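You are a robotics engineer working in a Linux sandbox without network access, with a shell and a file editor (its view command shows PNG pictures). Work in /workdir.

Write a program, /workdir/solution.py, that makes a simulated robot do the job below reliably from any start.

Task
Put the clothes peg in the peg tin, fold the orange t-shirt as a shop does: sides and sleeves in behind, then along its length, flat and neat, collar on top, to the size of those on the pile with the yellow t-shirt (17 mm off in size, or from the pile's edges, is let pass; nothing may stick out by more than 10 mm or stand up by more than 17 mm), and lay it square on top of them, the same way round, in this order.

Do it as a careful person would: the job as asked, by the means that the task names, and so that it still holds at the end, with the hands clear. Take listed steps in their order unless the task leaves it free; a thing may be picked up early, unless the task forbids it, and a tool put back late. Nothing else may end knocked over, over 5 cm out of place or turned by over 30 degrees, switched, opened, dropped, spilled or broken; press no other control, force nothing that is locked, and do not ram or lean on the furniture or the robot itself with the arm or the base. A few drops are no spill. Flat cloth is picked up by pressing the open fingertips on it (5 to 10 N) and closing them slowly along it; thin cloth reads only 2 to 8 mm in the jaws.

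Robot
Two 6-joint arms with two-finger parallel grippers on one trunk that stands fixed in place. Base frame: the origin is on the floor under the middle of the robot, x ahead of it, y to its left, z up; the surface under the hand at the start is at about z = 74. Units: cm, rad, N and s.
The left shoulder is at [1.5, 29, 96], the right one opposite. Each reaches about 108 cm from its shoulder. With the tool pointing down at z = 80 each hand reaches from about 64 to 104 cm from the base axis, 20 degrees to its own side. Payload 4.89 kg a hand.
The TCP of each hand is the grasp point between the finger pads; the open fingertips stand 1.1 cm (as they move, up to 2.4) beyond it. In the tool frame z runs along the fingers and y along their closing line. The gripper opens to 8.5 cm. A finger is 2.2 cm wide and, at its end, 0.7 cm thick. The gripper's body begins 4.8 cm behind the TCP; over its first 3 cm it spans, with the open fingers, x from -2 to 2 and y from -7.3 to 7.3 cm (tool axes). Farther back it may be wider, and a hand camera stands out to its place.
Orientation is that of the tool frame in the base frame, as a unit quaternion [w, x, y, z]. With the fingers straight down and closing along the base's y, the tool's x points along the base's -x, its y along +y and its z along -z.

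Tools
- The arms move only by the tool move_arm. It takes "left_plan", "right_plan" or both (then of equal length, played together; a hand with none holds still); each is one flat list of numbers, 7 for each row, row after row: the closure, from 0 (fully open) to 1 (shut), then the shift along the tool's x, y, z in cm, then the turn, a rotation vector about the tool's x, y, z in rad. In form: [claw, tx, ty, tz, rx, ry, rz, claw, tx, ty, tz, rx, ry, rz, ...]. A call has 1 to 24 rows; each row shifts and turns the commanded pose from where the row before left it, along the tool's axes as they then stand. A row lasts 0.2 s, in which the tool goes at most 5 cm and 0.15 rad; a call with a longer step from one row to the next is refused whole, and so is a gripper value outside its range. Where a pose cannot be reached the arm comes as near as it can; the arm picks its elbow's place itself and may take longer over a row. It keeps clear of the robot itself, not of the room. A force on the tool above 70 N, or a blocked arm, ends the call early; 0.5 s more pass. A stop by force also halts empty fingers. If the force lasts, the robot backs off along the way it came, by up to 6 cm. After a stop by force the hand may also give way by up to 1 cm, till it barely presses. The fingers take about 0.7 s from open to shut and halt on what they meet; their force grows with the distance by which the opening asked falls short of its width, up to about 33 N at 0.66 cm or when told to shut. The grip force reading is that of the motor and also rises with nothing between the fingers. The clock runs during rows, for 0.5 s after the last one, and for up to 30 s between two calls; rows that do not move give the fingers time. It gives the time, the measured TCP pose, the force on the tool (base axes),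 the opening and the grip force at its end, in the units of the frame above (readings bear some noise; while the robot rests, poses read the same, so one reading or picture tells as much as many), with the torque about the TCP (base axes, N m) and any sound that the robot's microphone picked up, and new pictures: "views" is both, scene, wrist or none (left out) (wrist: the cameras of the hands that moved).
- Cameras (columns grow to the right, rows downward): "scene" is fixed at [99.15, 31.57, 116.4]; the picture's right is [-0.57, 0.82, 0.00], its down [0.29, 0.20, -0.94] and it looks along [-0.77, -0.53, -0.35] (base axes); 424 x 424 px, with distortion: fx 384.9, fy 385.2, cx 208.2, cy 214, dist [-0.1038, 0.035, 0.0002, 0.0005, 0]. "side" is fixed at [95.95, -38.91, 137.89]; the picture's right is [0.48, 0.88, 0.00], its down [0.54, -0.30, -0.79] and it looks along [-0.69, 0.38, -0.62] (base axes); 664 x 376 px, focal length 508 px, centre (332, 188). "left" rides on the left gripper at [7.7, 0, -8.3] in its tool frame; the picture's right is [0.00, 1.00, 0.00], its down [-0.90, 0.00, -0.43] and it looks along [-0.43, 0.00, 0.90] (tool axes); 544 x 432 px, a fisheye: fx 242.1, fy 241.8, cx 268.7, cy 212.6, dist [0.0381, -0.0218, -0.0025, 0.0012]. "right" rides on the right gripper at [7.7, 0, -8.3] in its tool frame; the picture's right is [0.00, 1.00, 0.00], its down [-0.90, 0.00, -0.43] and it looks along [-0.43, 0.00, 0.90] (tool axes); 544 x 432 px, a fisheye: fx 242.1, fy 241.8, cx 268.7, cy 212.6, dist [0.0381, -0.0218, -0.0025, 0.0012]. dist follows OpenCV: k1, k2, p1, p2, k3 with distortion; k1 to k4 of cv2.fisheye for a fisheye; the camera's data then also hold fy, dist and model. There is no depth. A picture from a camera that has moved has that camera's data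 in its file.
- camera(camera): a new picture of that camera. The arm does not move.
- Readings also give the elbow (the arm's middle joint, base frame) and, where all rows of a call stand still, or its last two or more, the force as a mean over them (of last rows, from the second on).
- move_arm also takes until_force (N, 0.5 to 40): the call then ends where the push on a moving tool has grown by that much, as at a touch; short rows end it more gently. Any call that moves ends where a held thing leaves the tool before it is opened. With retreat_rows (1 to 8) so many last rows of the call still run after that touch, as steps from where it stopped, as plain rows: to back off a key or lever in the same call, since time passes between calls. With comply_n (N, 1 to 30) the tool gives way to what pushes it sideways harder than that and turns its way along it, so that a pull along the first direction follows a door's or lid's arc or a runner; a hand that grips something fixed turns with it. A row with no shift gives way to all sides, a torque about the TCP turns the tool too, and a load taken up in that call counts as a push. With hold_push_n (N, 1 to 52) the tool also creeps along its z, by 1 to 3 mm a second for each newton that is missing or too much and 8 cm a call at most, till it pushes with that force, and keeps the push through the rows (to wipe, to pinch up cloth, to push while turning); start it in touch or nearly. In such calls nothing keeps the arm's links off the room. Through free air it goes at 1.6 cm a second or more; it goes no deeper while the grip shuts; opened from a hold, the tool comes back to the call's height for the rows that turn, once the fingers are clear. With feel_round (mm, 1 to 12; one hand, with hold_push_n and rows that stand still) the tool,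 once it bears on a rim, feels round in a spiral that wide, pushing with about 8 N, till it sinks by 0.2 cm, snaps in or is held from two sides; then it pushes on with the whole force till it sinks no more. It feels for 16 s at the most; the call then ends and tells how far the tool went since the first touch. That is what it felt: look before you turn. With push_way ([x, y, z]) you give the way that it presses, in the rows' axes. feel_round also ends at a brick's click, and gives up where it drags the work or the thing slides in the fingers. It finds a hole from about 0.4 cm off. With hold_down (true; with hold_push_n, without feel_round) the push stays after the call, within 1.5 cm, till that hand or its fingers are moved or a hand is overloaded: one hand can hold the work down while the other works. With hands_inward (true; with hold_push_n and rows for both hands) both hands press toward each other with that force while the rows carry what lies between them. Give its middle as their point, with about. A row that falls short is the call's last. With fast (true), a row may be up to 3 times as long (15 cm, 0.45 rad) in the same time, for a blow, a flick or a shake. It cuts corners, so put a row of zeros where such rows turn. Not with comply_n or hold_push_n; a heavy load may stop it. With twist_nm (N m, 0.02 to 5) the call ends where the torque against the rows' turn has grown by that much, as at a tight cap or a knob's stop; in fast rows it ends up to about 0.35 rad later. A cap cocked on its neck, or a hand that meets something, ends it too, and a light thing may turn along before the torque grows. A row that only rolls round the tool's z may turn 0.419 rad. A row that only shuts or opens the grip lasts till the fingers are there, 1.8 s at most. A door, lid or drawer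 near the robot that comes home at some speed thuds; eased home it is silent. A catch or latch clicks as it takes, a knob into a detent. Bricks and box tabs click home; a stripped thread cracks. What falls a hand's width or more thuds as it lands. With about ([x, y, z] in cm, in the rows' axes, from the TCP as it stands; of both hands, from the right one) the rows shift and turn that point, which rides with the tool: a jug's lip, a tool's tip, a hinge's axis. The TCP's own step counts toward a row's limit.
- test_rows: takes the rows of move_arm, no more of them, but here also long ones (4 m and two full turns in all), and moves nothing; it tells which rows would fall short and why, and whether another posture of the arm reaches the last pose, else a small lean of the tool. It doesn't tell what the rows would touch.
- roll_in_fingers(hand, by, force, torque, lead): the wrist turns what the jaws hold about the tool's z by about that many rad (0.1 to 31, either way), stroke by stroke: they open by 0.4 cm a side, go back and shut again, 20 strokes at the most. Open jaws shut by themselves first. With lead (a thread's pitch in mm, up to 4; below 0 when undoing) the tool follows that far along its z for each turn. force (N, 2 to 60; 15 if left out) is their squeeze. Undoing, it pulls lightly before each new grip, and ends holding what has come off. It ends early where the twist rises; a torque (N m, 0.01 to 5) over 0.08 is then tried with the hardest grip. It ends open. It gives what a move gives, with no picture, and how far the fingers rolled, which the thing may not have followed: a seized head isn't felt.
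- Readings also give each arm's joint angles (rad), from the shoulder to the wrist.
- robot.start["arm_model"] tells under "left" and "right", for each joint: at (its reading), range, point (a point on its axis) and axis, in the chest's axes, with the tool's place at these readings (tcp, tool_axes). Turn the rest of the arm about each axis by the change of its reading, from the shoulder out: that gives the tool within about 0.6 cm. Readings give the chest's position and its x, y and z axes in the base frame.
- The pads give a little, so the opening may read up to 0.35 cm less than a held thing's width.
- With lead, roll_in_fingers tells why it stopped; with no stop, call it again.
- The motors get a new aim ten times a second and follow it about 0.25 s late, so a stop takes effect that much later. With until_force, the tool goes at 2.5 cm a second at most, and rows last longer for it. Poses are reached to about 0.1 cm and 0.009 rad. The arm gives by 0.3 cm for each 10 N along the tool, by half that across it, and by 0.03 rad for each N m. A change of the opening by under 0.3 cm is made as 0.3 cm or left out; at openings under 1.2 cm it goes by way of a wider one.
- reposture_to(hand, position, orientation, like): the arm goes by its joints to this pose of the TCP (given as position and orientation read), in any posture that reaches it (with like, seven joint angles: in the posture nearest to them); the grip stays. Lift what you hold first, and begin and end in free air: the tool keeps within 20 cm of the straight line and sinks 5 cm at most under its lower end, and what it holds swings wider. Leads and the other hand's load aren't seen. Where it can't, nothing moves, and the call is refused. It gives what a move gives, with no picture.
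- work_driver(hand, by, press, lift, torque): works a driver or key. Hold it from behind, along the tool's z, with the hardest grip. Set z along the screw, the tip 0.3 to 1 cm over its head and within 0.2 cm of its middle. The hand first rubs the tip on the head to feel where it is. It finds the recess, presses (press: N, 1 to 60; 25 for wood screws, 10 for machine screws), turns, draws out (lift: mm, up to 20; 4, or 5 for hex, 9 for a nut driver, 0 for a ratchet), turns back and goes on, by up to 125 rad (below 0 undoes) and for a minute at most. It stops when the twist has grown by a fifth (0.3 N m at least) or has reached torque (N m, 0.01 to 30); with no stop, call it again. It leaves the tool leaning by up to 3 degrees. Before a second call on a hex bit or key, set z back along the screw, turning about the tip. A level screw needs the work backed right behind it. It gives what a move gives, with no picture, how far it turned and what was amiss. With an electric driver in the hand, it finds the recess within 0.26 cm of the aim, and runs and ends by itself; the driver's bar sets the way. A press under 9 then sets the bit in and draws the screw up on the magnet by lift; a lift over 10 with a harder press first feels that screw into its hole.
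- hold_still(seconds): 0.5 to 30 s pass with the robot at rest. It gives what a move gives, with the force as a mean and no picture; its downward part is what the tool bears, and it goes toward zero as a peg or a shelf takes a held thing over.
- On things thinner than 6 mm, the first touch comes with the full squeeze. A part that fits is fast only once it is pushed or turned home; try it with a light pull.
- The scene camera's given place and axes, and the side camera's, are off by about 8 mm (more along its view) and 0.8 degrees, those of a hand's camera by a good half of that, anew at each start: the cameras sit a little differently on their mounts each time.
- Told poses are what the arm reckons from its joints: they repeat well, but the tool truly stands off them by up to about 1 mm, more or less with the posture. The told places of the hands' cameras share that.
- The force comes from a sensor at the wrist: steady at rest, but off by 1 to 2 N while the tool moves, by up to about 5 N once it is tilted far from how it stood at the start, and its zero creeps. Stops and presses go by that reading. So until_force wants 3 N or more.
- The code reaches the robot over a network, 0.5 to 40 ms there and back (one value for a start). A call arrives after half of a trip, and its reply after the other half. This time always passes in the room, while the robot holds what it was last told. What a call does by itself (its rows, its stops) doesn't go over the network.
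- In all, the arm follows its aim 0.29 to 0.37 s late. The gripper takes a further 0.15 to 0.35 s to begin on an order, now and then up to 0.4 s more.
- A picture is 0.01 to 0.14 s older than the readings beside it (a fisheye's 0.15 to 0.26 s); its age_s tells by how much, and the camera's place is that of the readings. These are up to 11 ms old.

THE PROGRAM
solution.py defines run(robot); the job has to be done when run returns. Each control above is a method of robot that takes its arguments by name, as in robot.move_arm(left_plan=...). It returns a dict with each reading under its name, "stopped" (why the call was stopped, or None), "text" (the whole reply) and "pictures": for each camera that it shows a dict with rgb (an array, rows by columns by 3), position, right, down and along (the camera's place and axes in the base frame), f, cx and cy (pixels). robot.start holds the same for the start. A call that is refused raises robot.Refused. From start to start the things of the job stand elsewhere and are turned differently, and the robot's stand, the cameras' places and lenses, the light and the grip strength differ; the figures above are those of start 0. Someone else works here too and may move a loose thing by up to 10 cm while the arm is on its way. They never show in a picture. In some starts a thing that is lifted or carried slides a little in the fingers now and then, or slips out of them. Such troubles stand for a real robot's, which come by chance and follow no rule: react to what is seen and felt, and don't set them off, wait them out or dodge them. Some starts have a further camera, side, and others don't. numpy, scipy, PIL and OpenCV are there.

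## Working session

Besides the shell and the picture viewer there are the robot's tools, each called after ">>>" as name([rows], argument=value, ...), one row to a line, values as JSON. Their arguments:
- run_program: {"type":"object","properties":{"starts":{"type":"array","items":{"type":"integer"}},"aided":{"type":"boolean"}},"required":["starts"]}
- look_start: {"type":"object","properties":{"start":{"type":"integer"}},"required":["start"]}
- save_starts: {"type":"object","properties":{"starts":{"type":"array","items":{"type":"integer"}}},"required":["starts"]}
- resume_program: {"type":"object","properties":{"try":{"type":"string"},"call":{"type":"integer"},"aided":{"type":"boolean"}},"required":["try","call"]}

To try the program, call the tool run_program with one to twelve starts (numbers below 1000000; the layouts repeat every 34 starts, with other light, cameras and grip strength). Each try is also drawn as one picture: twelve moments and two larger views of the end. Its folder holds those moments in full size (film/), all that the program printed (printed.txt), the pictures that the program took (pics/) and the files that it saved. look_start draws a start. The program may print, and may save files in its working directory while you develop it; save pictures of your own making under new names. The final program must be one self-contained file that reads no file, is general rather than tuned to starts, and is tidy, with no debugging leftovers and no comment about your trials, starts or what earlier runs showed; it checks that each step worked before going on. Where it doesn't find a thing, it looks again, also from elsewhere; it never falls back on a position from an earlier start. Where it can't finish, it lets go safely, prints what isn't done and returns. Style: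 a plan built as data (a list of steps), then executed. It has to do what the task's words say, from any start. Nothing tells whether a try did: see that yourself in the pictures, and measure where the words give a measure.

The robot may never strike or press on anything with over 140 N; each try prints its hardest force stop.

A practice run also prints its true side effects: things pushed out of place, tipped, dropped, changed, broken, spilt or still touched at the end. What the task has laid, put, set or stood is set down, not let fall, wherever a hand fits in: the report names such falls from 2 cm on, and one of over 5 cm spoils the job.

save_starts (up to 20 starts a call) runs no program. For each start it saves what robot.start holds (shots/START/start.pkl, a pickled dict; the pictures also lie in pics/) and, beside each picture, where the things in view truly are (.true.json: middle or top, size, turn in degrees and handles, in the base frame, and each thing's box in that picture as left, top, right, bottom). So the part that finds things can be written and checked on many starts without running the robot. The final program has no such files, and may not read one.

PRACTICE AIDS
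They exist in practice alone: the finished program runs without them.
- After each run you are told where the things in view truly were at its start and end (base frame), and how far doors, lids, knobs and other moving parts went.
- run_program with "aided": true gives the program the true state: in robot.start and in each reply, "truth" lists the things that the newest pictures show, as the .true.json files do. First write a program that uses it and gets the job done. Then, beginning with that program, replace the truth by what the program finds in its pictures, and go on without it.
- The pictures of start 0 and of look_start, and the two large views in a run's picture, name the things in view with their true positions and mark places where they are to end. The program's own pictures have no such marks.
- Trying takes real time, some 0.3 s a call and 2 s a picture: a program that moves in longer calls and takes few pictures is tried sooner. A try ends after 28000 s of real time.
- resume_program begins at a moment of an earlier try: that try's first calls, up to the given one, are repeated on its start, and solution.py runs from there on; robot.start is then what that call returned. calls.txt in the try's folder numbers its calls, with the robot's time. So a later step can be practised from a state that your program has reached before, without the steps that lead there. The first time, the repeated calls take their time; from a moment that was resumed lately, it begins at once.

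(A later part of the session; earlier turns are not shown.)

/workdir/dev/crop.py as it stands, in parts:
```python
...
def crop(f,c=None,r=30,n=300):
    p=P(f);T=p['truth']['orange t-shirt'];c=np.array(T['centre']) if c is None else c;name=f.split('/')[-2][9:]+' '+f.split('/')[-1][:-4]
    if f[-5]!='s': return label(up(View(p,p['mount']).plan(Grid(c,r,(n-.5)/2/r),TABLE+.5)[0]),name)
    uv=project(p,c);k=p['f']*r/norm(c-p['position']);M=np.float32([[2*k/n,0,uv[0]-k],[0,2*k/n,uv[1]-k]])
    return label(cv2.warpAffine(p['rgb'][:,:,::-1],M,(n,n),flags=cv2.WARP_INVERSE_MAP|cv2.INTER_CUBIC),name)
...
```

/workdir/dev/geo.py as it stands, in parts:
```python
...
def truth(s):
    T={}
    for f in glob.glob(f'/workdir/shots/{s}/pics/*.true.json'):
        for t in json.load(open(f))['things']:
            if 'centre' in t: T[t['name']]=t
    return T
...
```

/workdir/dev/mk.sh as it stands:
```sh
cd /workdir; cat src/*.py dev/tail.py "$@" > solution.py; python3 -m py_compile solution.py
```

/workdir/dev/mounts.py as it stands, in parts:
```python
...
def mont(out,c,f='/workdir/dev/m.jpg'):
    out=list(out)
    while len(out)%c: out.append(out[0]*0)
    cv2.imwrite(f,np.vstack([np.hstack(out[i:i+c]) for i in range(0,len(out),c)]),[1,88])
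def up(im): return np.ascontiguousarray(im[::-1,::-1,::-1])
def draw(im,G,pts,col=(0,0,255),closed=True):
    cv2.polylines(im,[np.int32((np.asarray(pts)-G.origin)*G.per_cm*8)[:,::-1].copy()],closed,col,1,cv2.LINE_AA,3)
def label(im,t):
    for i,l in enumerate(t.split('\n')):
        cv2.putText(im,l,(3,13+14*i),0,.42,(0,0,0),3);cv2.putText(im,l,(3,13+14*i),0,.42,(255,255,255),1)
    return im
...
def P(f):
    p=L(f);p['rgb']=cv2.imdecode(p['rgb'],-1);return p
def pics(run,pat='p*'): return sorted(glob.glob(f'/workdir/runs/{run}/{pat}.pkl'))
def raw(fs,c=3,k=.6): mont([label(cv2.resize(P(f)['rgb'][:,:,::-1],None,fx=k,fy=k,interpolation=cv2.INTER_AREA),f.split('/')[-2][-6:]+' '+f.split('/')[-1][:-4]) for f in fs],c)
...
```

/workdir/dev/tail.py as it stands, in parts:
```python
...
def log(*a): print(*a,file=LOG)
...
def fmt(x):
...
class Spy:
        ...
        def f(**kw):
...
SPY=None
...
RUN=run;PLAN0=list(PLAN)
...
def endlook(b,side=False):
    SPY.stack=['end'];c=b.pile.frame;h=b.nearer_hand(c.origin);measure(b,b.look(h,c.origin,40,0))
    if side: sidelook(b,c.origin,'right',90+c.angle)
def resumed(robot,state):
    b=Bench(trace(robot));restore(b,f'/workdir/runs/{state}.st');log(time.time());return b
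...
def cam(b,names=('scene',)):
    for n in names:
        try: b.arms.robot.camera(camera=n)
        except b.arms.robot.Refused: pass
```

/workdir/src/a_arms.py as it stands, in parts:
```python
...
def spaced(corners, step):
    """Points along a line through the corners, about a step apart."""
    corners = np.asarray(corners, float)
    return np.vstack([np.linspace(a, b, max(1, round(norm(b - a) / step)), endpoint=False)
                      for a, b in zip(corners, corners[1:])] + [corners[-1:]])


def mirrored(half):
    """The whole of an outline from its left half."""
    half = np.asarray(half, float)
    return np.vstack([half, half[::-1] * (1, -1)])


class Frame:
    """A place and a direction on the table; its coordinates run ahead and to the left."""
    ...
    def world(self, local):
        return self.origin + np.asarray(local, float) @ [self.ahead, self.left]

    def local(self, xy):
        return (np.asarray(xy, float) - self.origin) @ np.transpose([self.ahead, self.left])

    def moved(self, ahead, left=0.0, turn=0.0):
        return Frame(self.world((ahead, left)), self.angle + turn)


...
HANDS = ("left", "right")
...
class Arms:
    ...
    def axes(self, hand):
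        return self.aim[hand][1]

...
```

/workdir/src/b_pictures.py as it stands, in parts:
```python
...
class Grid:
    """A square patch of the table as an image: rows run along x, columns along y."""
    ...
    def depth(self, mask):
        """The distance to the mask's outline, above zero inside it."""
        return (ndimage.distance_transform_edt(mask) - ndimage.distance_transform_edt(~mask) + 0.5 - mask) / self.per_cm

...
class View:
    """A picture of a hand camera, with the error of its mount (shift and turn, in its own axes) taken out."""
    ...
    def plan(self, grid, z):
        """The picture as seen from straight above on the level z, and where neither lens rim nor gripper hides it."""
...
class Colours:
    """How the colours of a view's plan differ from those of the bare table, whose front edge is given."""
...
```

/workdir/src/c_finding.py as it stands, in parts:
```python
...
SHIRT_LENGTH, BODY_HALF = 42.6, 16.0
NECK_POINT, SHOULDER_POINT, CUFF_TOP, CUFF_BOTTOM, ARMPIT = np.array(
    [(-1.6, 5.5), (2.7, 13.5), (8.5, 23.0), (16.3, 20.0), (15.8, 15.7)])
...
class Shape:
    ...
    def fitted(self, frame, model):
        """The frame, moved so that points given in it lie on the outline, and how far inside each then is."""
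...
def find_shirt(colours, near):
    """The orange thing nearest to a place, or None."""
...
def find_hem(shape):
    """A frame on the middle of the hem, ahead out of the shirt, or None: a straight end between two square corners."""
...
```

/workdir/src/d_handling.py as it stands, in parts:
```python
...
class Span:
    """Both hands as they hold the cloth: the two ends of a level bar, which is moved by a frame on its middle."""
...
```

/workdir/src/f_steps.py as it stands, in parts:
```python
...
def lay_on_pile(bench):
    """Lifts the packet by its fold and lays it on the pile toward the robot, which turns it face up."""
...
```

```bash
cd /workdir; cat > dev/big.py <<'E'
# big.py COLS RUN:idx,idx ... : axis-aligned plan views with a 2 cm scale and guide lines
exec(open('/workdir/dev/mounts.py').read())
def big(f,k=7):
    p=P(f);v=View(p,p['mount']);T=p['truth'];o=T.get('orange t-shirt');on=o and o['centre'][2]>78
    G=Grid((0,0),25,k);xy=G.places.copy()
    if on: t=T['folded yellow t-shirt'];F=Frame(t['centre'][:2],t['yaw']+90);z=79.4;G.places=F.world(xy*0.7)
    else: F=Frame(*p['axis']).moved(20);z=74.9;G.places=F.world(xy)
    im=v.plan(G,z)[0].copy()
    if on: draw(im,G,np.array([(1,1),(1,-1),(-1,-1),(-1,1)])*(11.45,9.45)/0.7,(0,0,255))
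    else:
        for y in(-9,0,9): draw(im,G,[(-24,y),(24,y)],(0,0,255),False)
        draw(im,G,[(-20,-12),(-20,12)],(0,0,255),False)
    w=int(5*k);return label(up(im[:,w:-w]),f.split('/')[-2].split('start')[1]+' '+f.split('/')[-1][1:-4][:24])
if __name__=='__main__':
    out=[]
    for a in sys.argv[2:]:
        run,ix=a.split(':');fs=pics(run)
        out+=[big(fs[int(i)-1] if int(i)>0 else fs[int(i)]) for i in ix.split(',')]
    mont(out,int(sys.argv[1]))
E
python3 dev/big.py 6 037_start205:17,19,20,21,22,33 037_start208:17,19,20,21,22,33 037_start214:17,19,20,21,22,25
```

```text
Traceback (most recent call last):
  File "/workdir/dev/big.py", line 18, in <module>
    out+=[big(fs[int(i)-1] if int(i)>0 else fs[int(i)]) for i in ix.split(',')]
          ~~~^^^^^^^^^^^^^^^^^^^^^^^^^^^^^^^^^^^^^^^^^^
  File "/workdir/dev/big.py", line 7, in big
    else: F=Frame(*p['axis']).moved(20);z=74.9;G.places=F.world(xy)
            ~~~~~^^^^^^^^^^^^
TypeError: __main__.Frame() argument after * must be an iterable, not NoneType
```

View /workdir/dev/m.jpg

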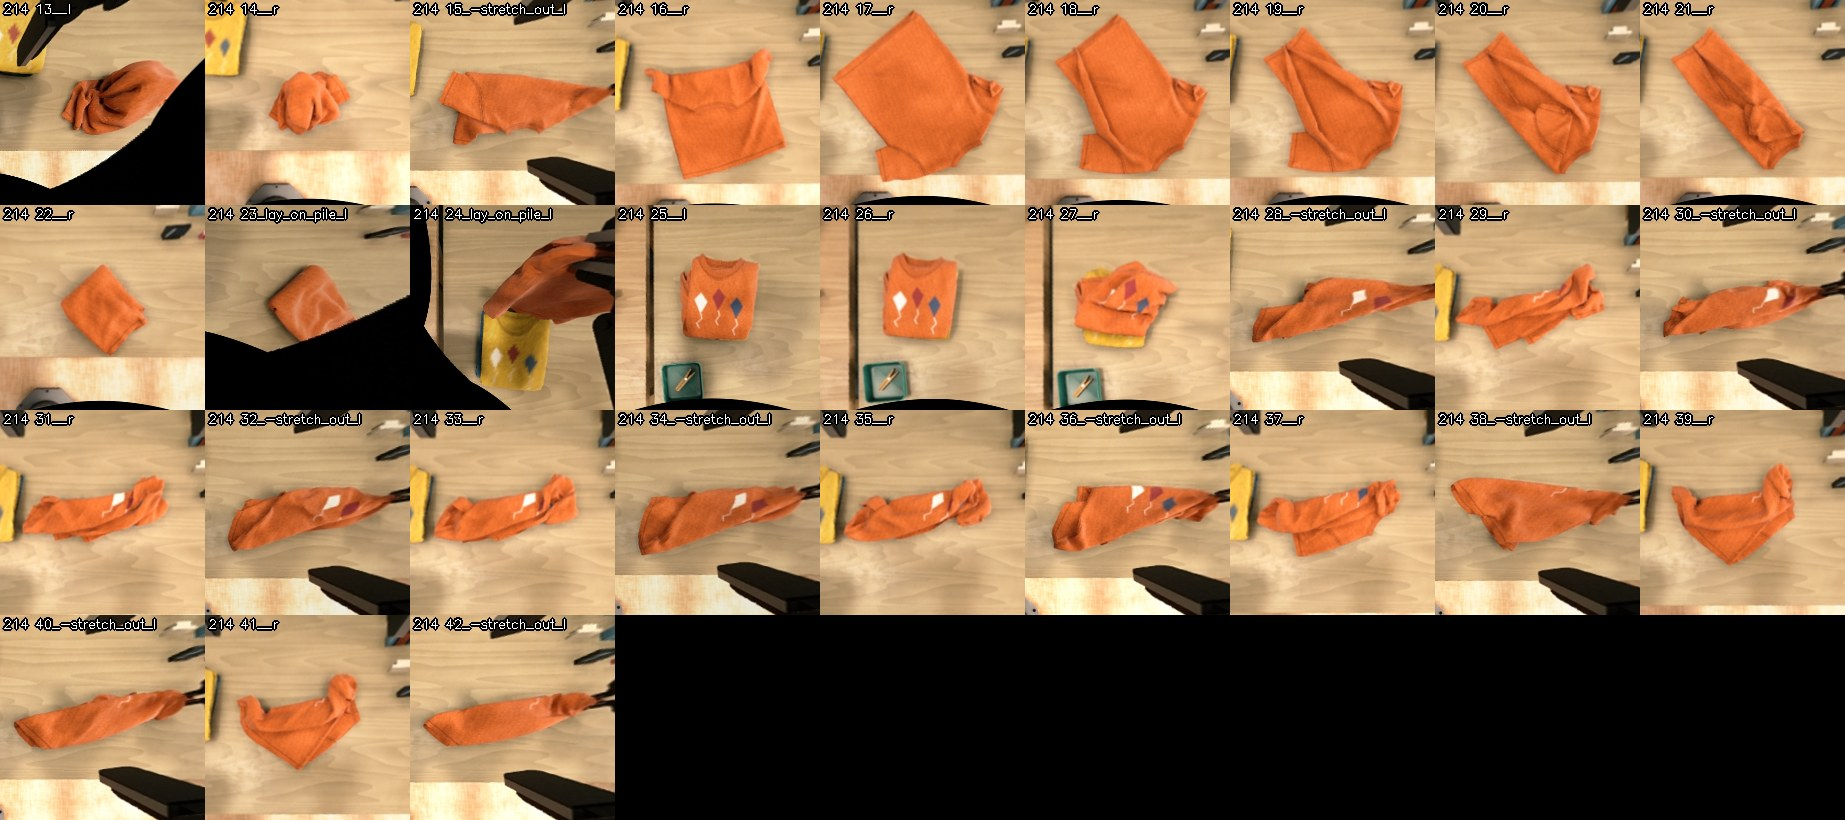

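```bash
cd /workdir; sed -i "s/F=Frame(\*p\['axis'\]).moved(20)/F=Frame(*(p['axis'] or next(a for a in (L(g)['axis'] for g in pics(f.split('\/')[-2])) if a))).moved(20)/" dev/big.py; python3 dev/big.py 6 037_start205:17,19,20,21,22,33 037_start208:17,19,20,21,22,33 037_start214:17,19,20,21,22,25 && echo ok
```

```text
ok
```

View /workdir/dev/m.jpg

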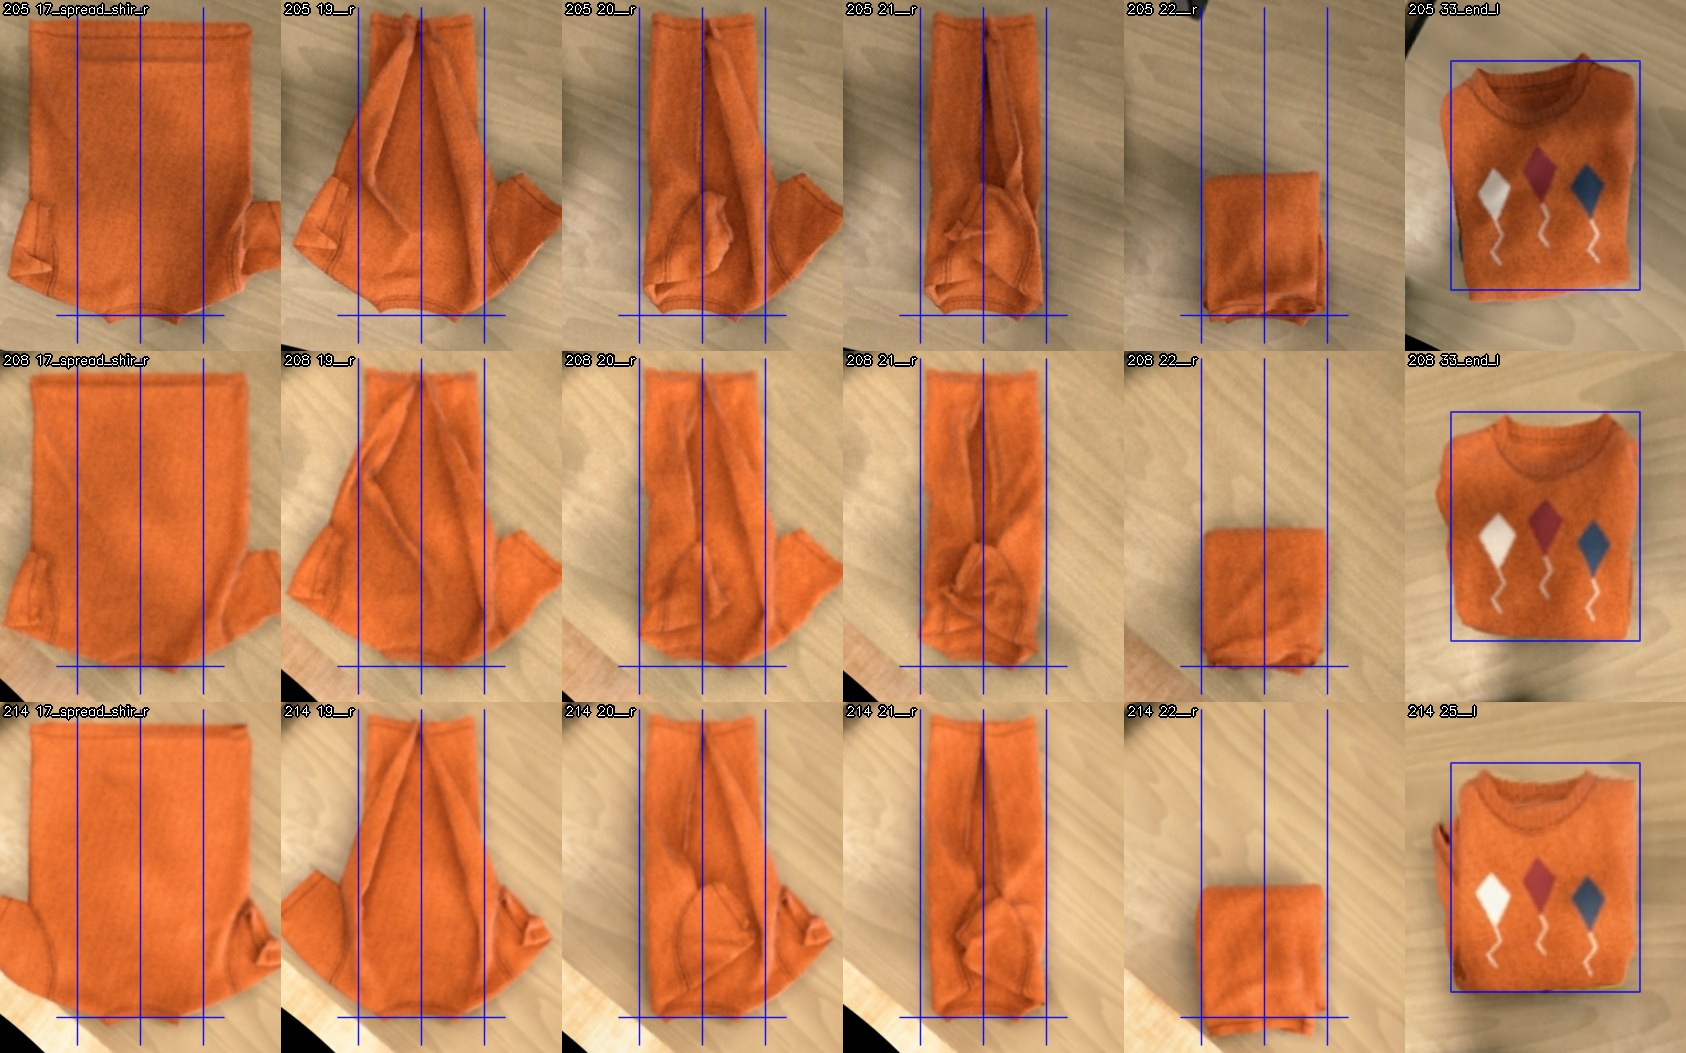

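```bash
cd /workdir; ls runs/037_start208/*.st | xargs -n1 basename | tr '\n' ' '; grep -A3 '== 8' runs/037_start208/log.txt | head; sed -n 128,136p runs/037_start208/calls.txt; grep -v ' pic ' runs/037_start208/log.txt | sed 's/^ *//' | awk '/== 7/{f=1} f' | head -24 | cut -c1-200;  grep -v ' pic ' runs/037_start214/log.txt | sed 's/^ *//' | awk '/== 7/{f=1} f' | head -24 | cut -c1-200
python3 - <<'E'
exec(open('/workdir/dev/mounts.py').read())
for i in (17,18,19,20):
    f=pics('037_start207')[i-1];p=P(f);v=View(p,p['mount']);c=Colours(v,Frame(*p['edge']),Grid(p['shirt'],40,5),74.4);s=find_shirt(c,p['shirt']);hem=find_hem(s)
    body = spaced([(22, BODY_HALF), (SHIRT_LENGTH, BODY_HALF), (SHIRT_LENGTH, -BODY_HALF), (22, -BODY_HALF)], 2.0)
    neck = spaced(mirrored([(0, 0), NECK_POINT, (NECK_POINT + SHOULDER_POINT) / 2])[[2, 1, 0, 4, 3]], 0.7)
    fr,m=s.fitted(hem.moved(-SHIRT_LENGTH),np.vstack([body,neck]));print(i,m[:len(body)].round(1),m[len(body):].round(1),s.depth(fr.world(spaced([(5, 11), (5, -11)], 2))).min())
E
```

```text
state000_0.st state014_1.st state032_2.st state076_3.st state086_4.st state098_5.st state108_6.st state118_7.st state128_8.st state143_9.st state205_99.st == 8 lay the shirt square on the pile
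[128] 249.8s lay_on_pile
   see_shirt -> S([68.9, -37.4],356)
   pic p23_lay_on_pile_l
128 249.8 s camera
129 252.0 s move_arm
130 252.0 s camera
131 256.5 s move_arm
132 257.5 s move_arm
133 259.8 s move_arm
134 262.2 s move_arm
135 265.2 s move_arm
136 269.5 s move_arm
== 7 fold the shirt along its length
[118] 227.1s fold_length
see_shirt -> S([77.0, -30.3],693)
straightened -> F([60.9, -44.5],41.5)
[118] 227.1s pinch {l:B([87.2, -13.7],out42) r:B([94.7, -22.0],out42)} 3.20 0.30
easiest_axes -> {l:yaw-48,lean20 r:yaw132,lean8}
l:z74.8 w0.47 r:z74.6 w0.2 T[[91.5,-15.8,75.3],[93.1,-17.9,75.3],[65.8,-34.0,76.2],[70.2,-41.6,74.5]] n[61.1,-44.0,74.2] top78.0 o0.48
[123] 241.1s let_go {l:[-1.87, -1.66] r:[-1.87, -1.66]}
l:z83.2 w2.61 r:z82.8 w2.61 T[[60.8,-42.7,75.6],[62.7,-44.4,74.4],[65.0,-34.3,75.9],[70.1,-41.6,74.5]] n[61.2,-44.4,74.3] top78.1 o0.25
see_shirt -> S([68.9, -37.4],357)
straightened -> F([61.3, -43.6],39.6)
has_pile_size -> True
== 8 lay the shirt square on the pile
[128] 249.8s lay_on_pile
see_shirt -> S([68.9, -37.4],356)
find_pile -> P(F([84.4, 7.4],-12.8),[21.6, 18.1, 77.3])
straightened -> F([61.4, -43.6],39.9)
[130] 252.0s pinch {l:B([69.7, -28.2],out40) r:B([78.0, -38.2],out40)} 5.00 0.40
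easiest_axes -> {l:yaw-50,lean12 r:yaw130,lean0}
l:z75.1 w0.74 r:z74.9 w0.82 T[[60.8,-42.8,75.4],[62.7,-44.5,74.4],[64.8,-34.5,75.9],[69.9,-41.8,74.5]] n[61.1,-44.7,74.3] top78.0 o0.23
find_pile -> P(F([84.6, 6.8],-10.9),[21.6, 18.1, 77.3])
[138] 272.7s let_go {l:[-3.41, 0.78] r:[-3.41, 0.78]}
l:z85.3 w2.61 r:z85.3 w2.61 T[[93.3,13.4,78.3],[88.5,2.2,79.4],[87.4,10.4,78.7],[87.8,3.8,81.4]] n[94.3,3.9,78.3] top82.0 o0.28
see_shirt -> S([84.3, 7.7],398,UP)
== 7 fold the shirt along its length
[122] 233.7s fold_length
see_shirt -> S([80.9, -33.5],711)
straightened -> F([64.8, -47.5],41.1)
[122] 233.7s pinch {l:B([92.2, -16.5],out41) r:B([98.9, -24.9],out41)} 3.20 0.30
easiest_axes -> {l:yaw-41,lean36 r:yaw139,lean20}
l:z74.6 w0.19 r:z74.6 w0.24 T[[96.3,-20.0,75.8],[96.4,-20.4,75.5],[69.9,-38.6,75.2],[78.0,-45.2,75.6]] n[64.5,-47.2,74.2] top77.4 o0.48
[128] 249.1s let_go {l:[-1.88, -1.64] r:[-1.88, -1.64]}
l:z83.2 w2.59 r:z82.6 w2.65 T[[63.5,-46.7,74.3],[64.8,-48.0,74.3],[69.5,-39.0,75.1],[78.1,-45.3,75.3]] n[64.6,-47.3,74.2] top78.4 o0.26
see_shirt -> S([71.5, -40.9],378)
straightened -> F([64.9, -46.2],39.6)
has_pile_size -> True
== 8 lay the shirt square on the pile
[133] 259.1s lay_on_pile
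see_shirt -> S([71.5, -40.9],378)
find_pile -> P(F([90.9, 3.5],-4.8),[21.8, 17.9, 77.2])
straightened -> F([65.0, -46.4],40.3)
[135] 262.1s pinch {l:B([72.5, -31.5],out40) r:B([80.9, -41.4],out40)} 5.00 0.40
easiest_axes -> {l:yaw-50,lean20 r:yaw130,lean0}
l:z75.1 w0.73 r:z74.9 w0.73 T[[63.5,-46.6,74.3],[64.9,-48.1,74.3],[69.3,-39.1,75.1],[78.0,-45.3,75.2]] n[64.6,-47.4,74.2] top77.8 o0.24
find_pile -> None
[143] 283.3s let_go {l:[-3.49, 0.29] r:[-3.49, 0.29]}
l:z85.2 w2.59 r:z85.4 w2.57 T[[99.5,15.0,74.8],[97.6,1.7,79.9],[92.8,6.5,79.4],[90.1,-3.2,80.4]] n[100.9,3.5,78.3] top81.5 o0.29
see_shirt -> S([90.3, 4.3],411,UP)
17 [-0.2 -0.2 -0.1 -0.1 -0.2 -0.2 -0.2 -0.3 -0.3 -0.  -0.8 -0.1 -0.1 -0.1 -0.1 -0.2 -0.2 -0.2 -0.2 -0.3 -0.5 -0.5 -0.7 -1.  -1.1 -0.8 -1.6 -0.6 -0.3 -0.2 -0.2 -0.2 -0.1  0.   0.  -0.  -0.3] [-0.9 -1.1 -1.3 -1.4 -1.5 -1.7 -1.9 -1.4 -0.9 -0.5 -0.4 -0.2 -0.1  0.1  0.3  0.1 -0.1 -0.1  0.  -0.  -0.1 -0.1 -0.5 -0.7 -1.  -1.1 -1.  -0.9 -0.8] 2.289445797693371
18 [-0.2 -0.1 -0.1 -0.  -0.  -0.2 -0.  -0.   0.   0.1 -0.2 -0.1 -0.5 -0.8 -0.8 -1.1 -1.1 -1.  -1.  -1.1 -0.9 -0.8 -0.8 -0.9 -0.7 -0.2 -1.  -0.3 -0.1 -0.1 -0.1 -0.  -0.  -0.   0.   0.  -0.1] [-0.8 -0.9 -1.  -1.3 -1.3 -1.5 -1.6 -1.1 -0.7 -0.4 -0.1 -0.   0.   0.2  0.4  0.2 -0.1 -0.  -0.  -0.1 -0.1 -0.  -0.3 -0.5 -0.7 -0.7 -0.7 -0.5 -0.5] 2.7236554908595316
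19 [-0.   0.   0.   0.1  0.1  0.1  0.1  0.2  0.2  0.2 -0.1 -0.2 -0.5 -0.5 -0.7 -0.8 -0.8 -0.8 -0.8 -0.9 -0.9 -0.9 -1.  -1.  -1.  -0.9 -1.3  0.   0.2  0.2  0.1  0.1  0.2  0.3  0.2  0.1  0.1] [-1.  -1.2 -1.4 -1.6 -1.9 -2.1 -2.3 -1.7 -1.2 -0.8 -0.4 -0.1 -0.   0.1  0.3  0.1 -0.1  0.  -0.  -0.1  0.  -0.1 -0.6 -0.8 -0.8 -0.7 -0.5 -0.4 -0.4] 2.7421357956377457
20 [ 0.1  0.1  0.1  0.1  0.2  0.2  0.3  0.2  0.2  0.2 -0.2 -0.2 -0.4 -0.6 -0.6 -0.6 -0.6 -0.6 -0.6 -0.7 -0.8 -0.9 -0.9 -0.9 -0.8 -0.9 -1.1  0.1  0.2  0.2  0.2  0.2  0.2  0.2  0.2  0.1  0.1] [-1.1 -1.4 -1.5 -1.7 -1.9 -2.2 -2.3 -1.8 -1.3 -0.8 -0.4 -0.2 -0.1  0.   0.2  0.1 -0.  -0.1 -0.1 -0.2 -0.  -0.1 -0.6 -0.8 -0.8 -0.8 -0.7 -0.5 -0.4] 2.413498480533048
```

```bash
cd /workdir; cat > dev/x14.py <<'E'
def corners(F):
    t=SPY.truth['orange t-shirt'];c=np.array(t['own_corners']+[t['neck']]);return np.round(np.c_[F.local(c[:,:2]),c[:,2]-74],1).tolist()
@guarded
def run(robot):
    b=resumed(robot,'037_start208/state128_8');mv=Span.move
    def move(s,stations,**o):
        for st in stations:
            mv(s,[st],**{k:v for k,v in o.items() if k!='rest'});cam(b,('scene',));log('ST',SPY.last['clock'],round(st[1]-74,1),corners(s.frame),[fmt(b.arms.axes(h)) for h in HANDS])
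    Span.move=move
    lay_on_pile(b);log('END',corners(b.pile.frame));endlook(b)
E
sh dev/mk.sh dev/x14.py; cat dev/crop.py
```

```text
# crop.py RUN COLS : fixed-camera pictures cropped round the shirt, hand pictures as plans
exec(open('/workdir/dev/mounts.py').read())
def crop(f,c=None,r=30,n=300):
    p=P(f);T=p['truth']['orange t-shirt'];c=np.array(T['centre']) if c is None else c;name=f.split('/')[-2][9:]+' '+f.split('/')[-1][:-4]
    if f[-5]!='s': return label(up(View(p,p['mount']).plan(Grid(c,r,(n-.5)/2/r),TABLE+.5)[0]),name)
    uv=project(p,c);k=p['f']*r/norm(c-p['position']);M=np.float32([[2*k/n,0,uv[0]-k],[0,2*k/n,uv[1]-k]])
    return label(cv2.warpAffine(p['rgb'][:,:,::-1],M,(n,n),flags=cv2.WARP_INVERSE_MAP|cv2.INTER_CUBIC),name)
if __name__=='__main__':
    fs=[f for r in sys.argv[2:] for f in pics(r) if 'survey' not in f and 'peg' not in f]
    mont([crop(f) for f in fs],int(sys.argv[1]))
```

>>> resume_program(try="037_start208", call=127, aided=true)

```text
start 208: the program ran to its end; ended at 287 s after 30 calls; force stops 0; side effects: none; picture: runs/038_start208/film.png
truly, at the start (base frame, cm): clothes peg middle [59.5, -7.7, 74.8], turned 80.0 degrees; peg tin top [61.4, 18.2, 74.4], turned -97.0 degrees; orange t-shirt middle [76.0, -21.2, 77.2], its own corners (two of the hem, then the upper outer ends) [[68.5, -23.8, 74.1], [75.3, -21.1, 74.1], [83.4, -29.4, 74.1], [68.7, -15.3, 74.1]], the middle of its top edge [84.7, -21.2, 74.5], 21% lying open; peg tin middle [61.4, 18.2, 76.0], turned -97.0 degrees; folded yellow t-shirt middle [84.4, 7.4, 77.1], turned -104.0 degrees
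truly, at the end (base frame, cm): clothes peg middle [61.3, 18.2, 75.2], turned 129.0 degrees; peg tin top [61.4, 18.2, 74.4], turned -97.0 degrees; orange t-shirt middle [83.9, 8.2, 79.8], its own corners (two of the hem, then the upper outer ends) [[93.3, 12.3, 78.6], [89.8, 3.3, 78.9], [87.8, 11.3, 79.0], [88.3, 3.4, 81.3]], the middle of its top edge [94.7, 4.1, 78.3], 27% lying open; folded yellow t-shirt middle [84.4, 7.4, 77.1], turned -104.0 degrees; folded blue t-shirt middle [85.3, 7.3, 75.0], turned -106.0 degrees; peg tin middle [61.4, 18.2, 76.0], turned -97.0 degrees; mug middle [85.0, 43.0, 80.7], turned -70.0 degrees
truly, parts that move: kettle switch turns from 0 (shut) to 14 (open) degrees: 0 at the start, 0 to 0 on the way, 0 at the end; kettle lid turns from 0 (shut) to 82 (open) degrees: -0 at the start, -0 to -0 on the way, -0 at the end
x -10.9..11.6 y -9.5..10.9 size 22.5x20.5 top 82.2 mean 79.8
```

```bash
cd /workdir; grep 'ST\|END' runs/038_start208/log.txt | sed 's/, /,/g'; python3 - <<'E'
exec(open('/workdir/dev/crop.py').read().split("if __name__")[0])
mont([crop(f,r=22,n=300) for f in pics('038_start208')[2:]],5)
E
```

```text
ST 265.0 7.0 [[-14.9,0.9,1.3],[-14.5,-1.4,0.4],[-6.5,5.2,1.9],[-6.7,-3.8,0.5],[-15.8,-0.7,0.2]] ['yaw-50,lean10','yaw130,lean0']
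ST 266.6 18.0 [[-3.9,3.4,1.1],[-2.1,-1.1,0.7],[-0.6,5.7,7.8],[1.0,-3.3,6.8],[-3.7,0.3,0.2]] ['yaw-50,lean16','yaw130,lean0']
ST 267.7 22.0 [[-3.4,3.6,4.9],[-1.8,-1.5,4.6],[-0.6,5.7,11.6],[1.1,-3.3,10.6],[0.2,0.2,1.7]] ['yaw-50,lean18','yaw130,lean0']
ST 268.9 27.0 [[-3.6,4.0,9.9],[-2.1,-1.4,9.6],[-0.7,5.6,16.6],[0.9,-3.1,15.6],[0.8,0.4,6.6]] ['yaw-50,lean22','yaw130,lean0']
ST 272.7 24.0 [[0.0,6.5,6.1],[-0.3,-1.6,6.9],[-0.2,5.6,13.7],[2.3,-2.2,11.6],[3.4,0.5,4.4]] ['yaw-103,lean20','yaw77,lean22']
ST 273.9 19.5 [[1.4,6.9,4.2],[1.2,-2.0,4.3],[-1.3,5.2,8.8],[2.7,-2.1,7.0],[4.1,0.1,0.3]] ['yaw-103,lean12','yaw77,lean16']
ST 276.1 7.1 [[13.1,7.3,4.3],[12.8,-2.3,4.6],[8.6,4.9,5.3],[12.4,-2.6,6.8],[16.3,-0.2,1.1]] ['yaw-103,lean0','yaw77,lean0']
ST 277.2 4.4 [[14.9,7.1,4.6],[13.9,-2.4,4.9],[10.0,4.9,5.2],[12.8,-2.7,7.3],[18.8,-0.2,3.2]] ['yaw-103,lean0','yaw77,lean0']
END [[7.6,6.7,4.6],[6.2,-2.8,4.9],[2.4,4.6,5.0],[4.7,-3.0,7.3],[10.8,-0.9,4.3]]
```

View /workdir/dev/m.jpg

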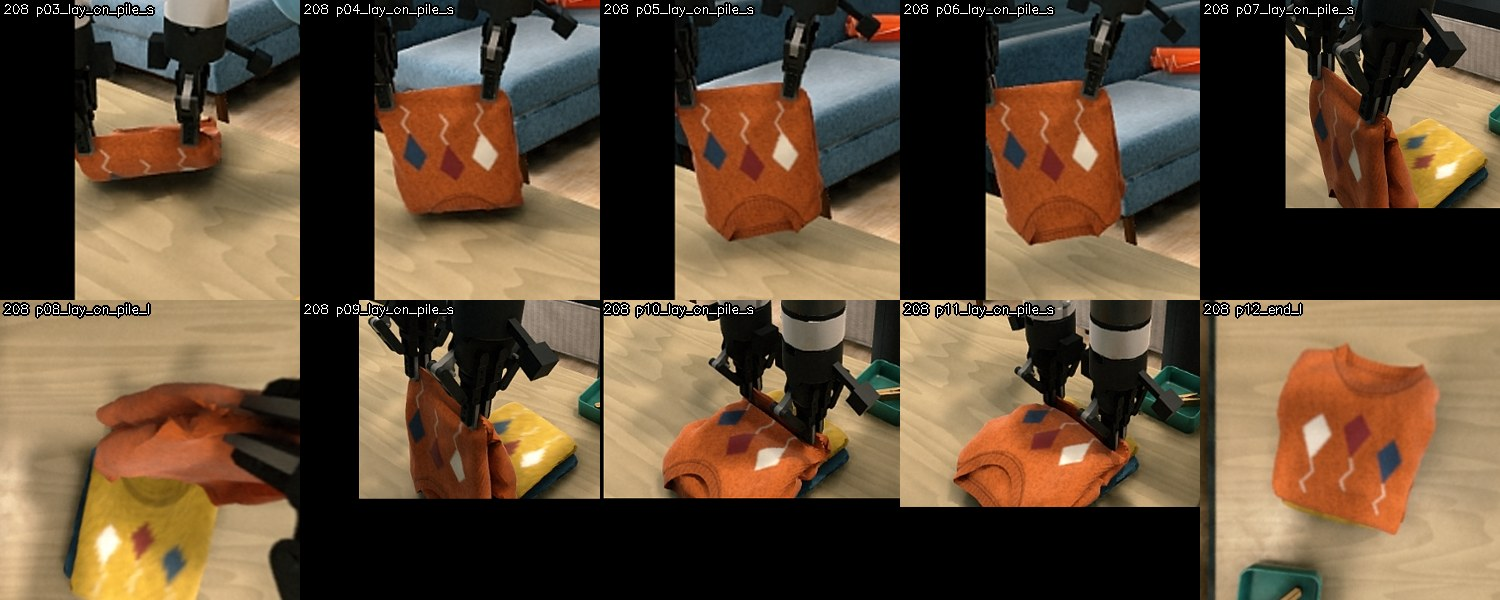

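```bash
cd /workdir; python3 - <<'E'
exec(open('/workdir/dev/mounts.py').read())
fs=[pics('038_start208')[7],pics('037_start208')[11],pics('037_start205')[23]]
raw(fs,3,.8)
E
```

```text
(no output)
```

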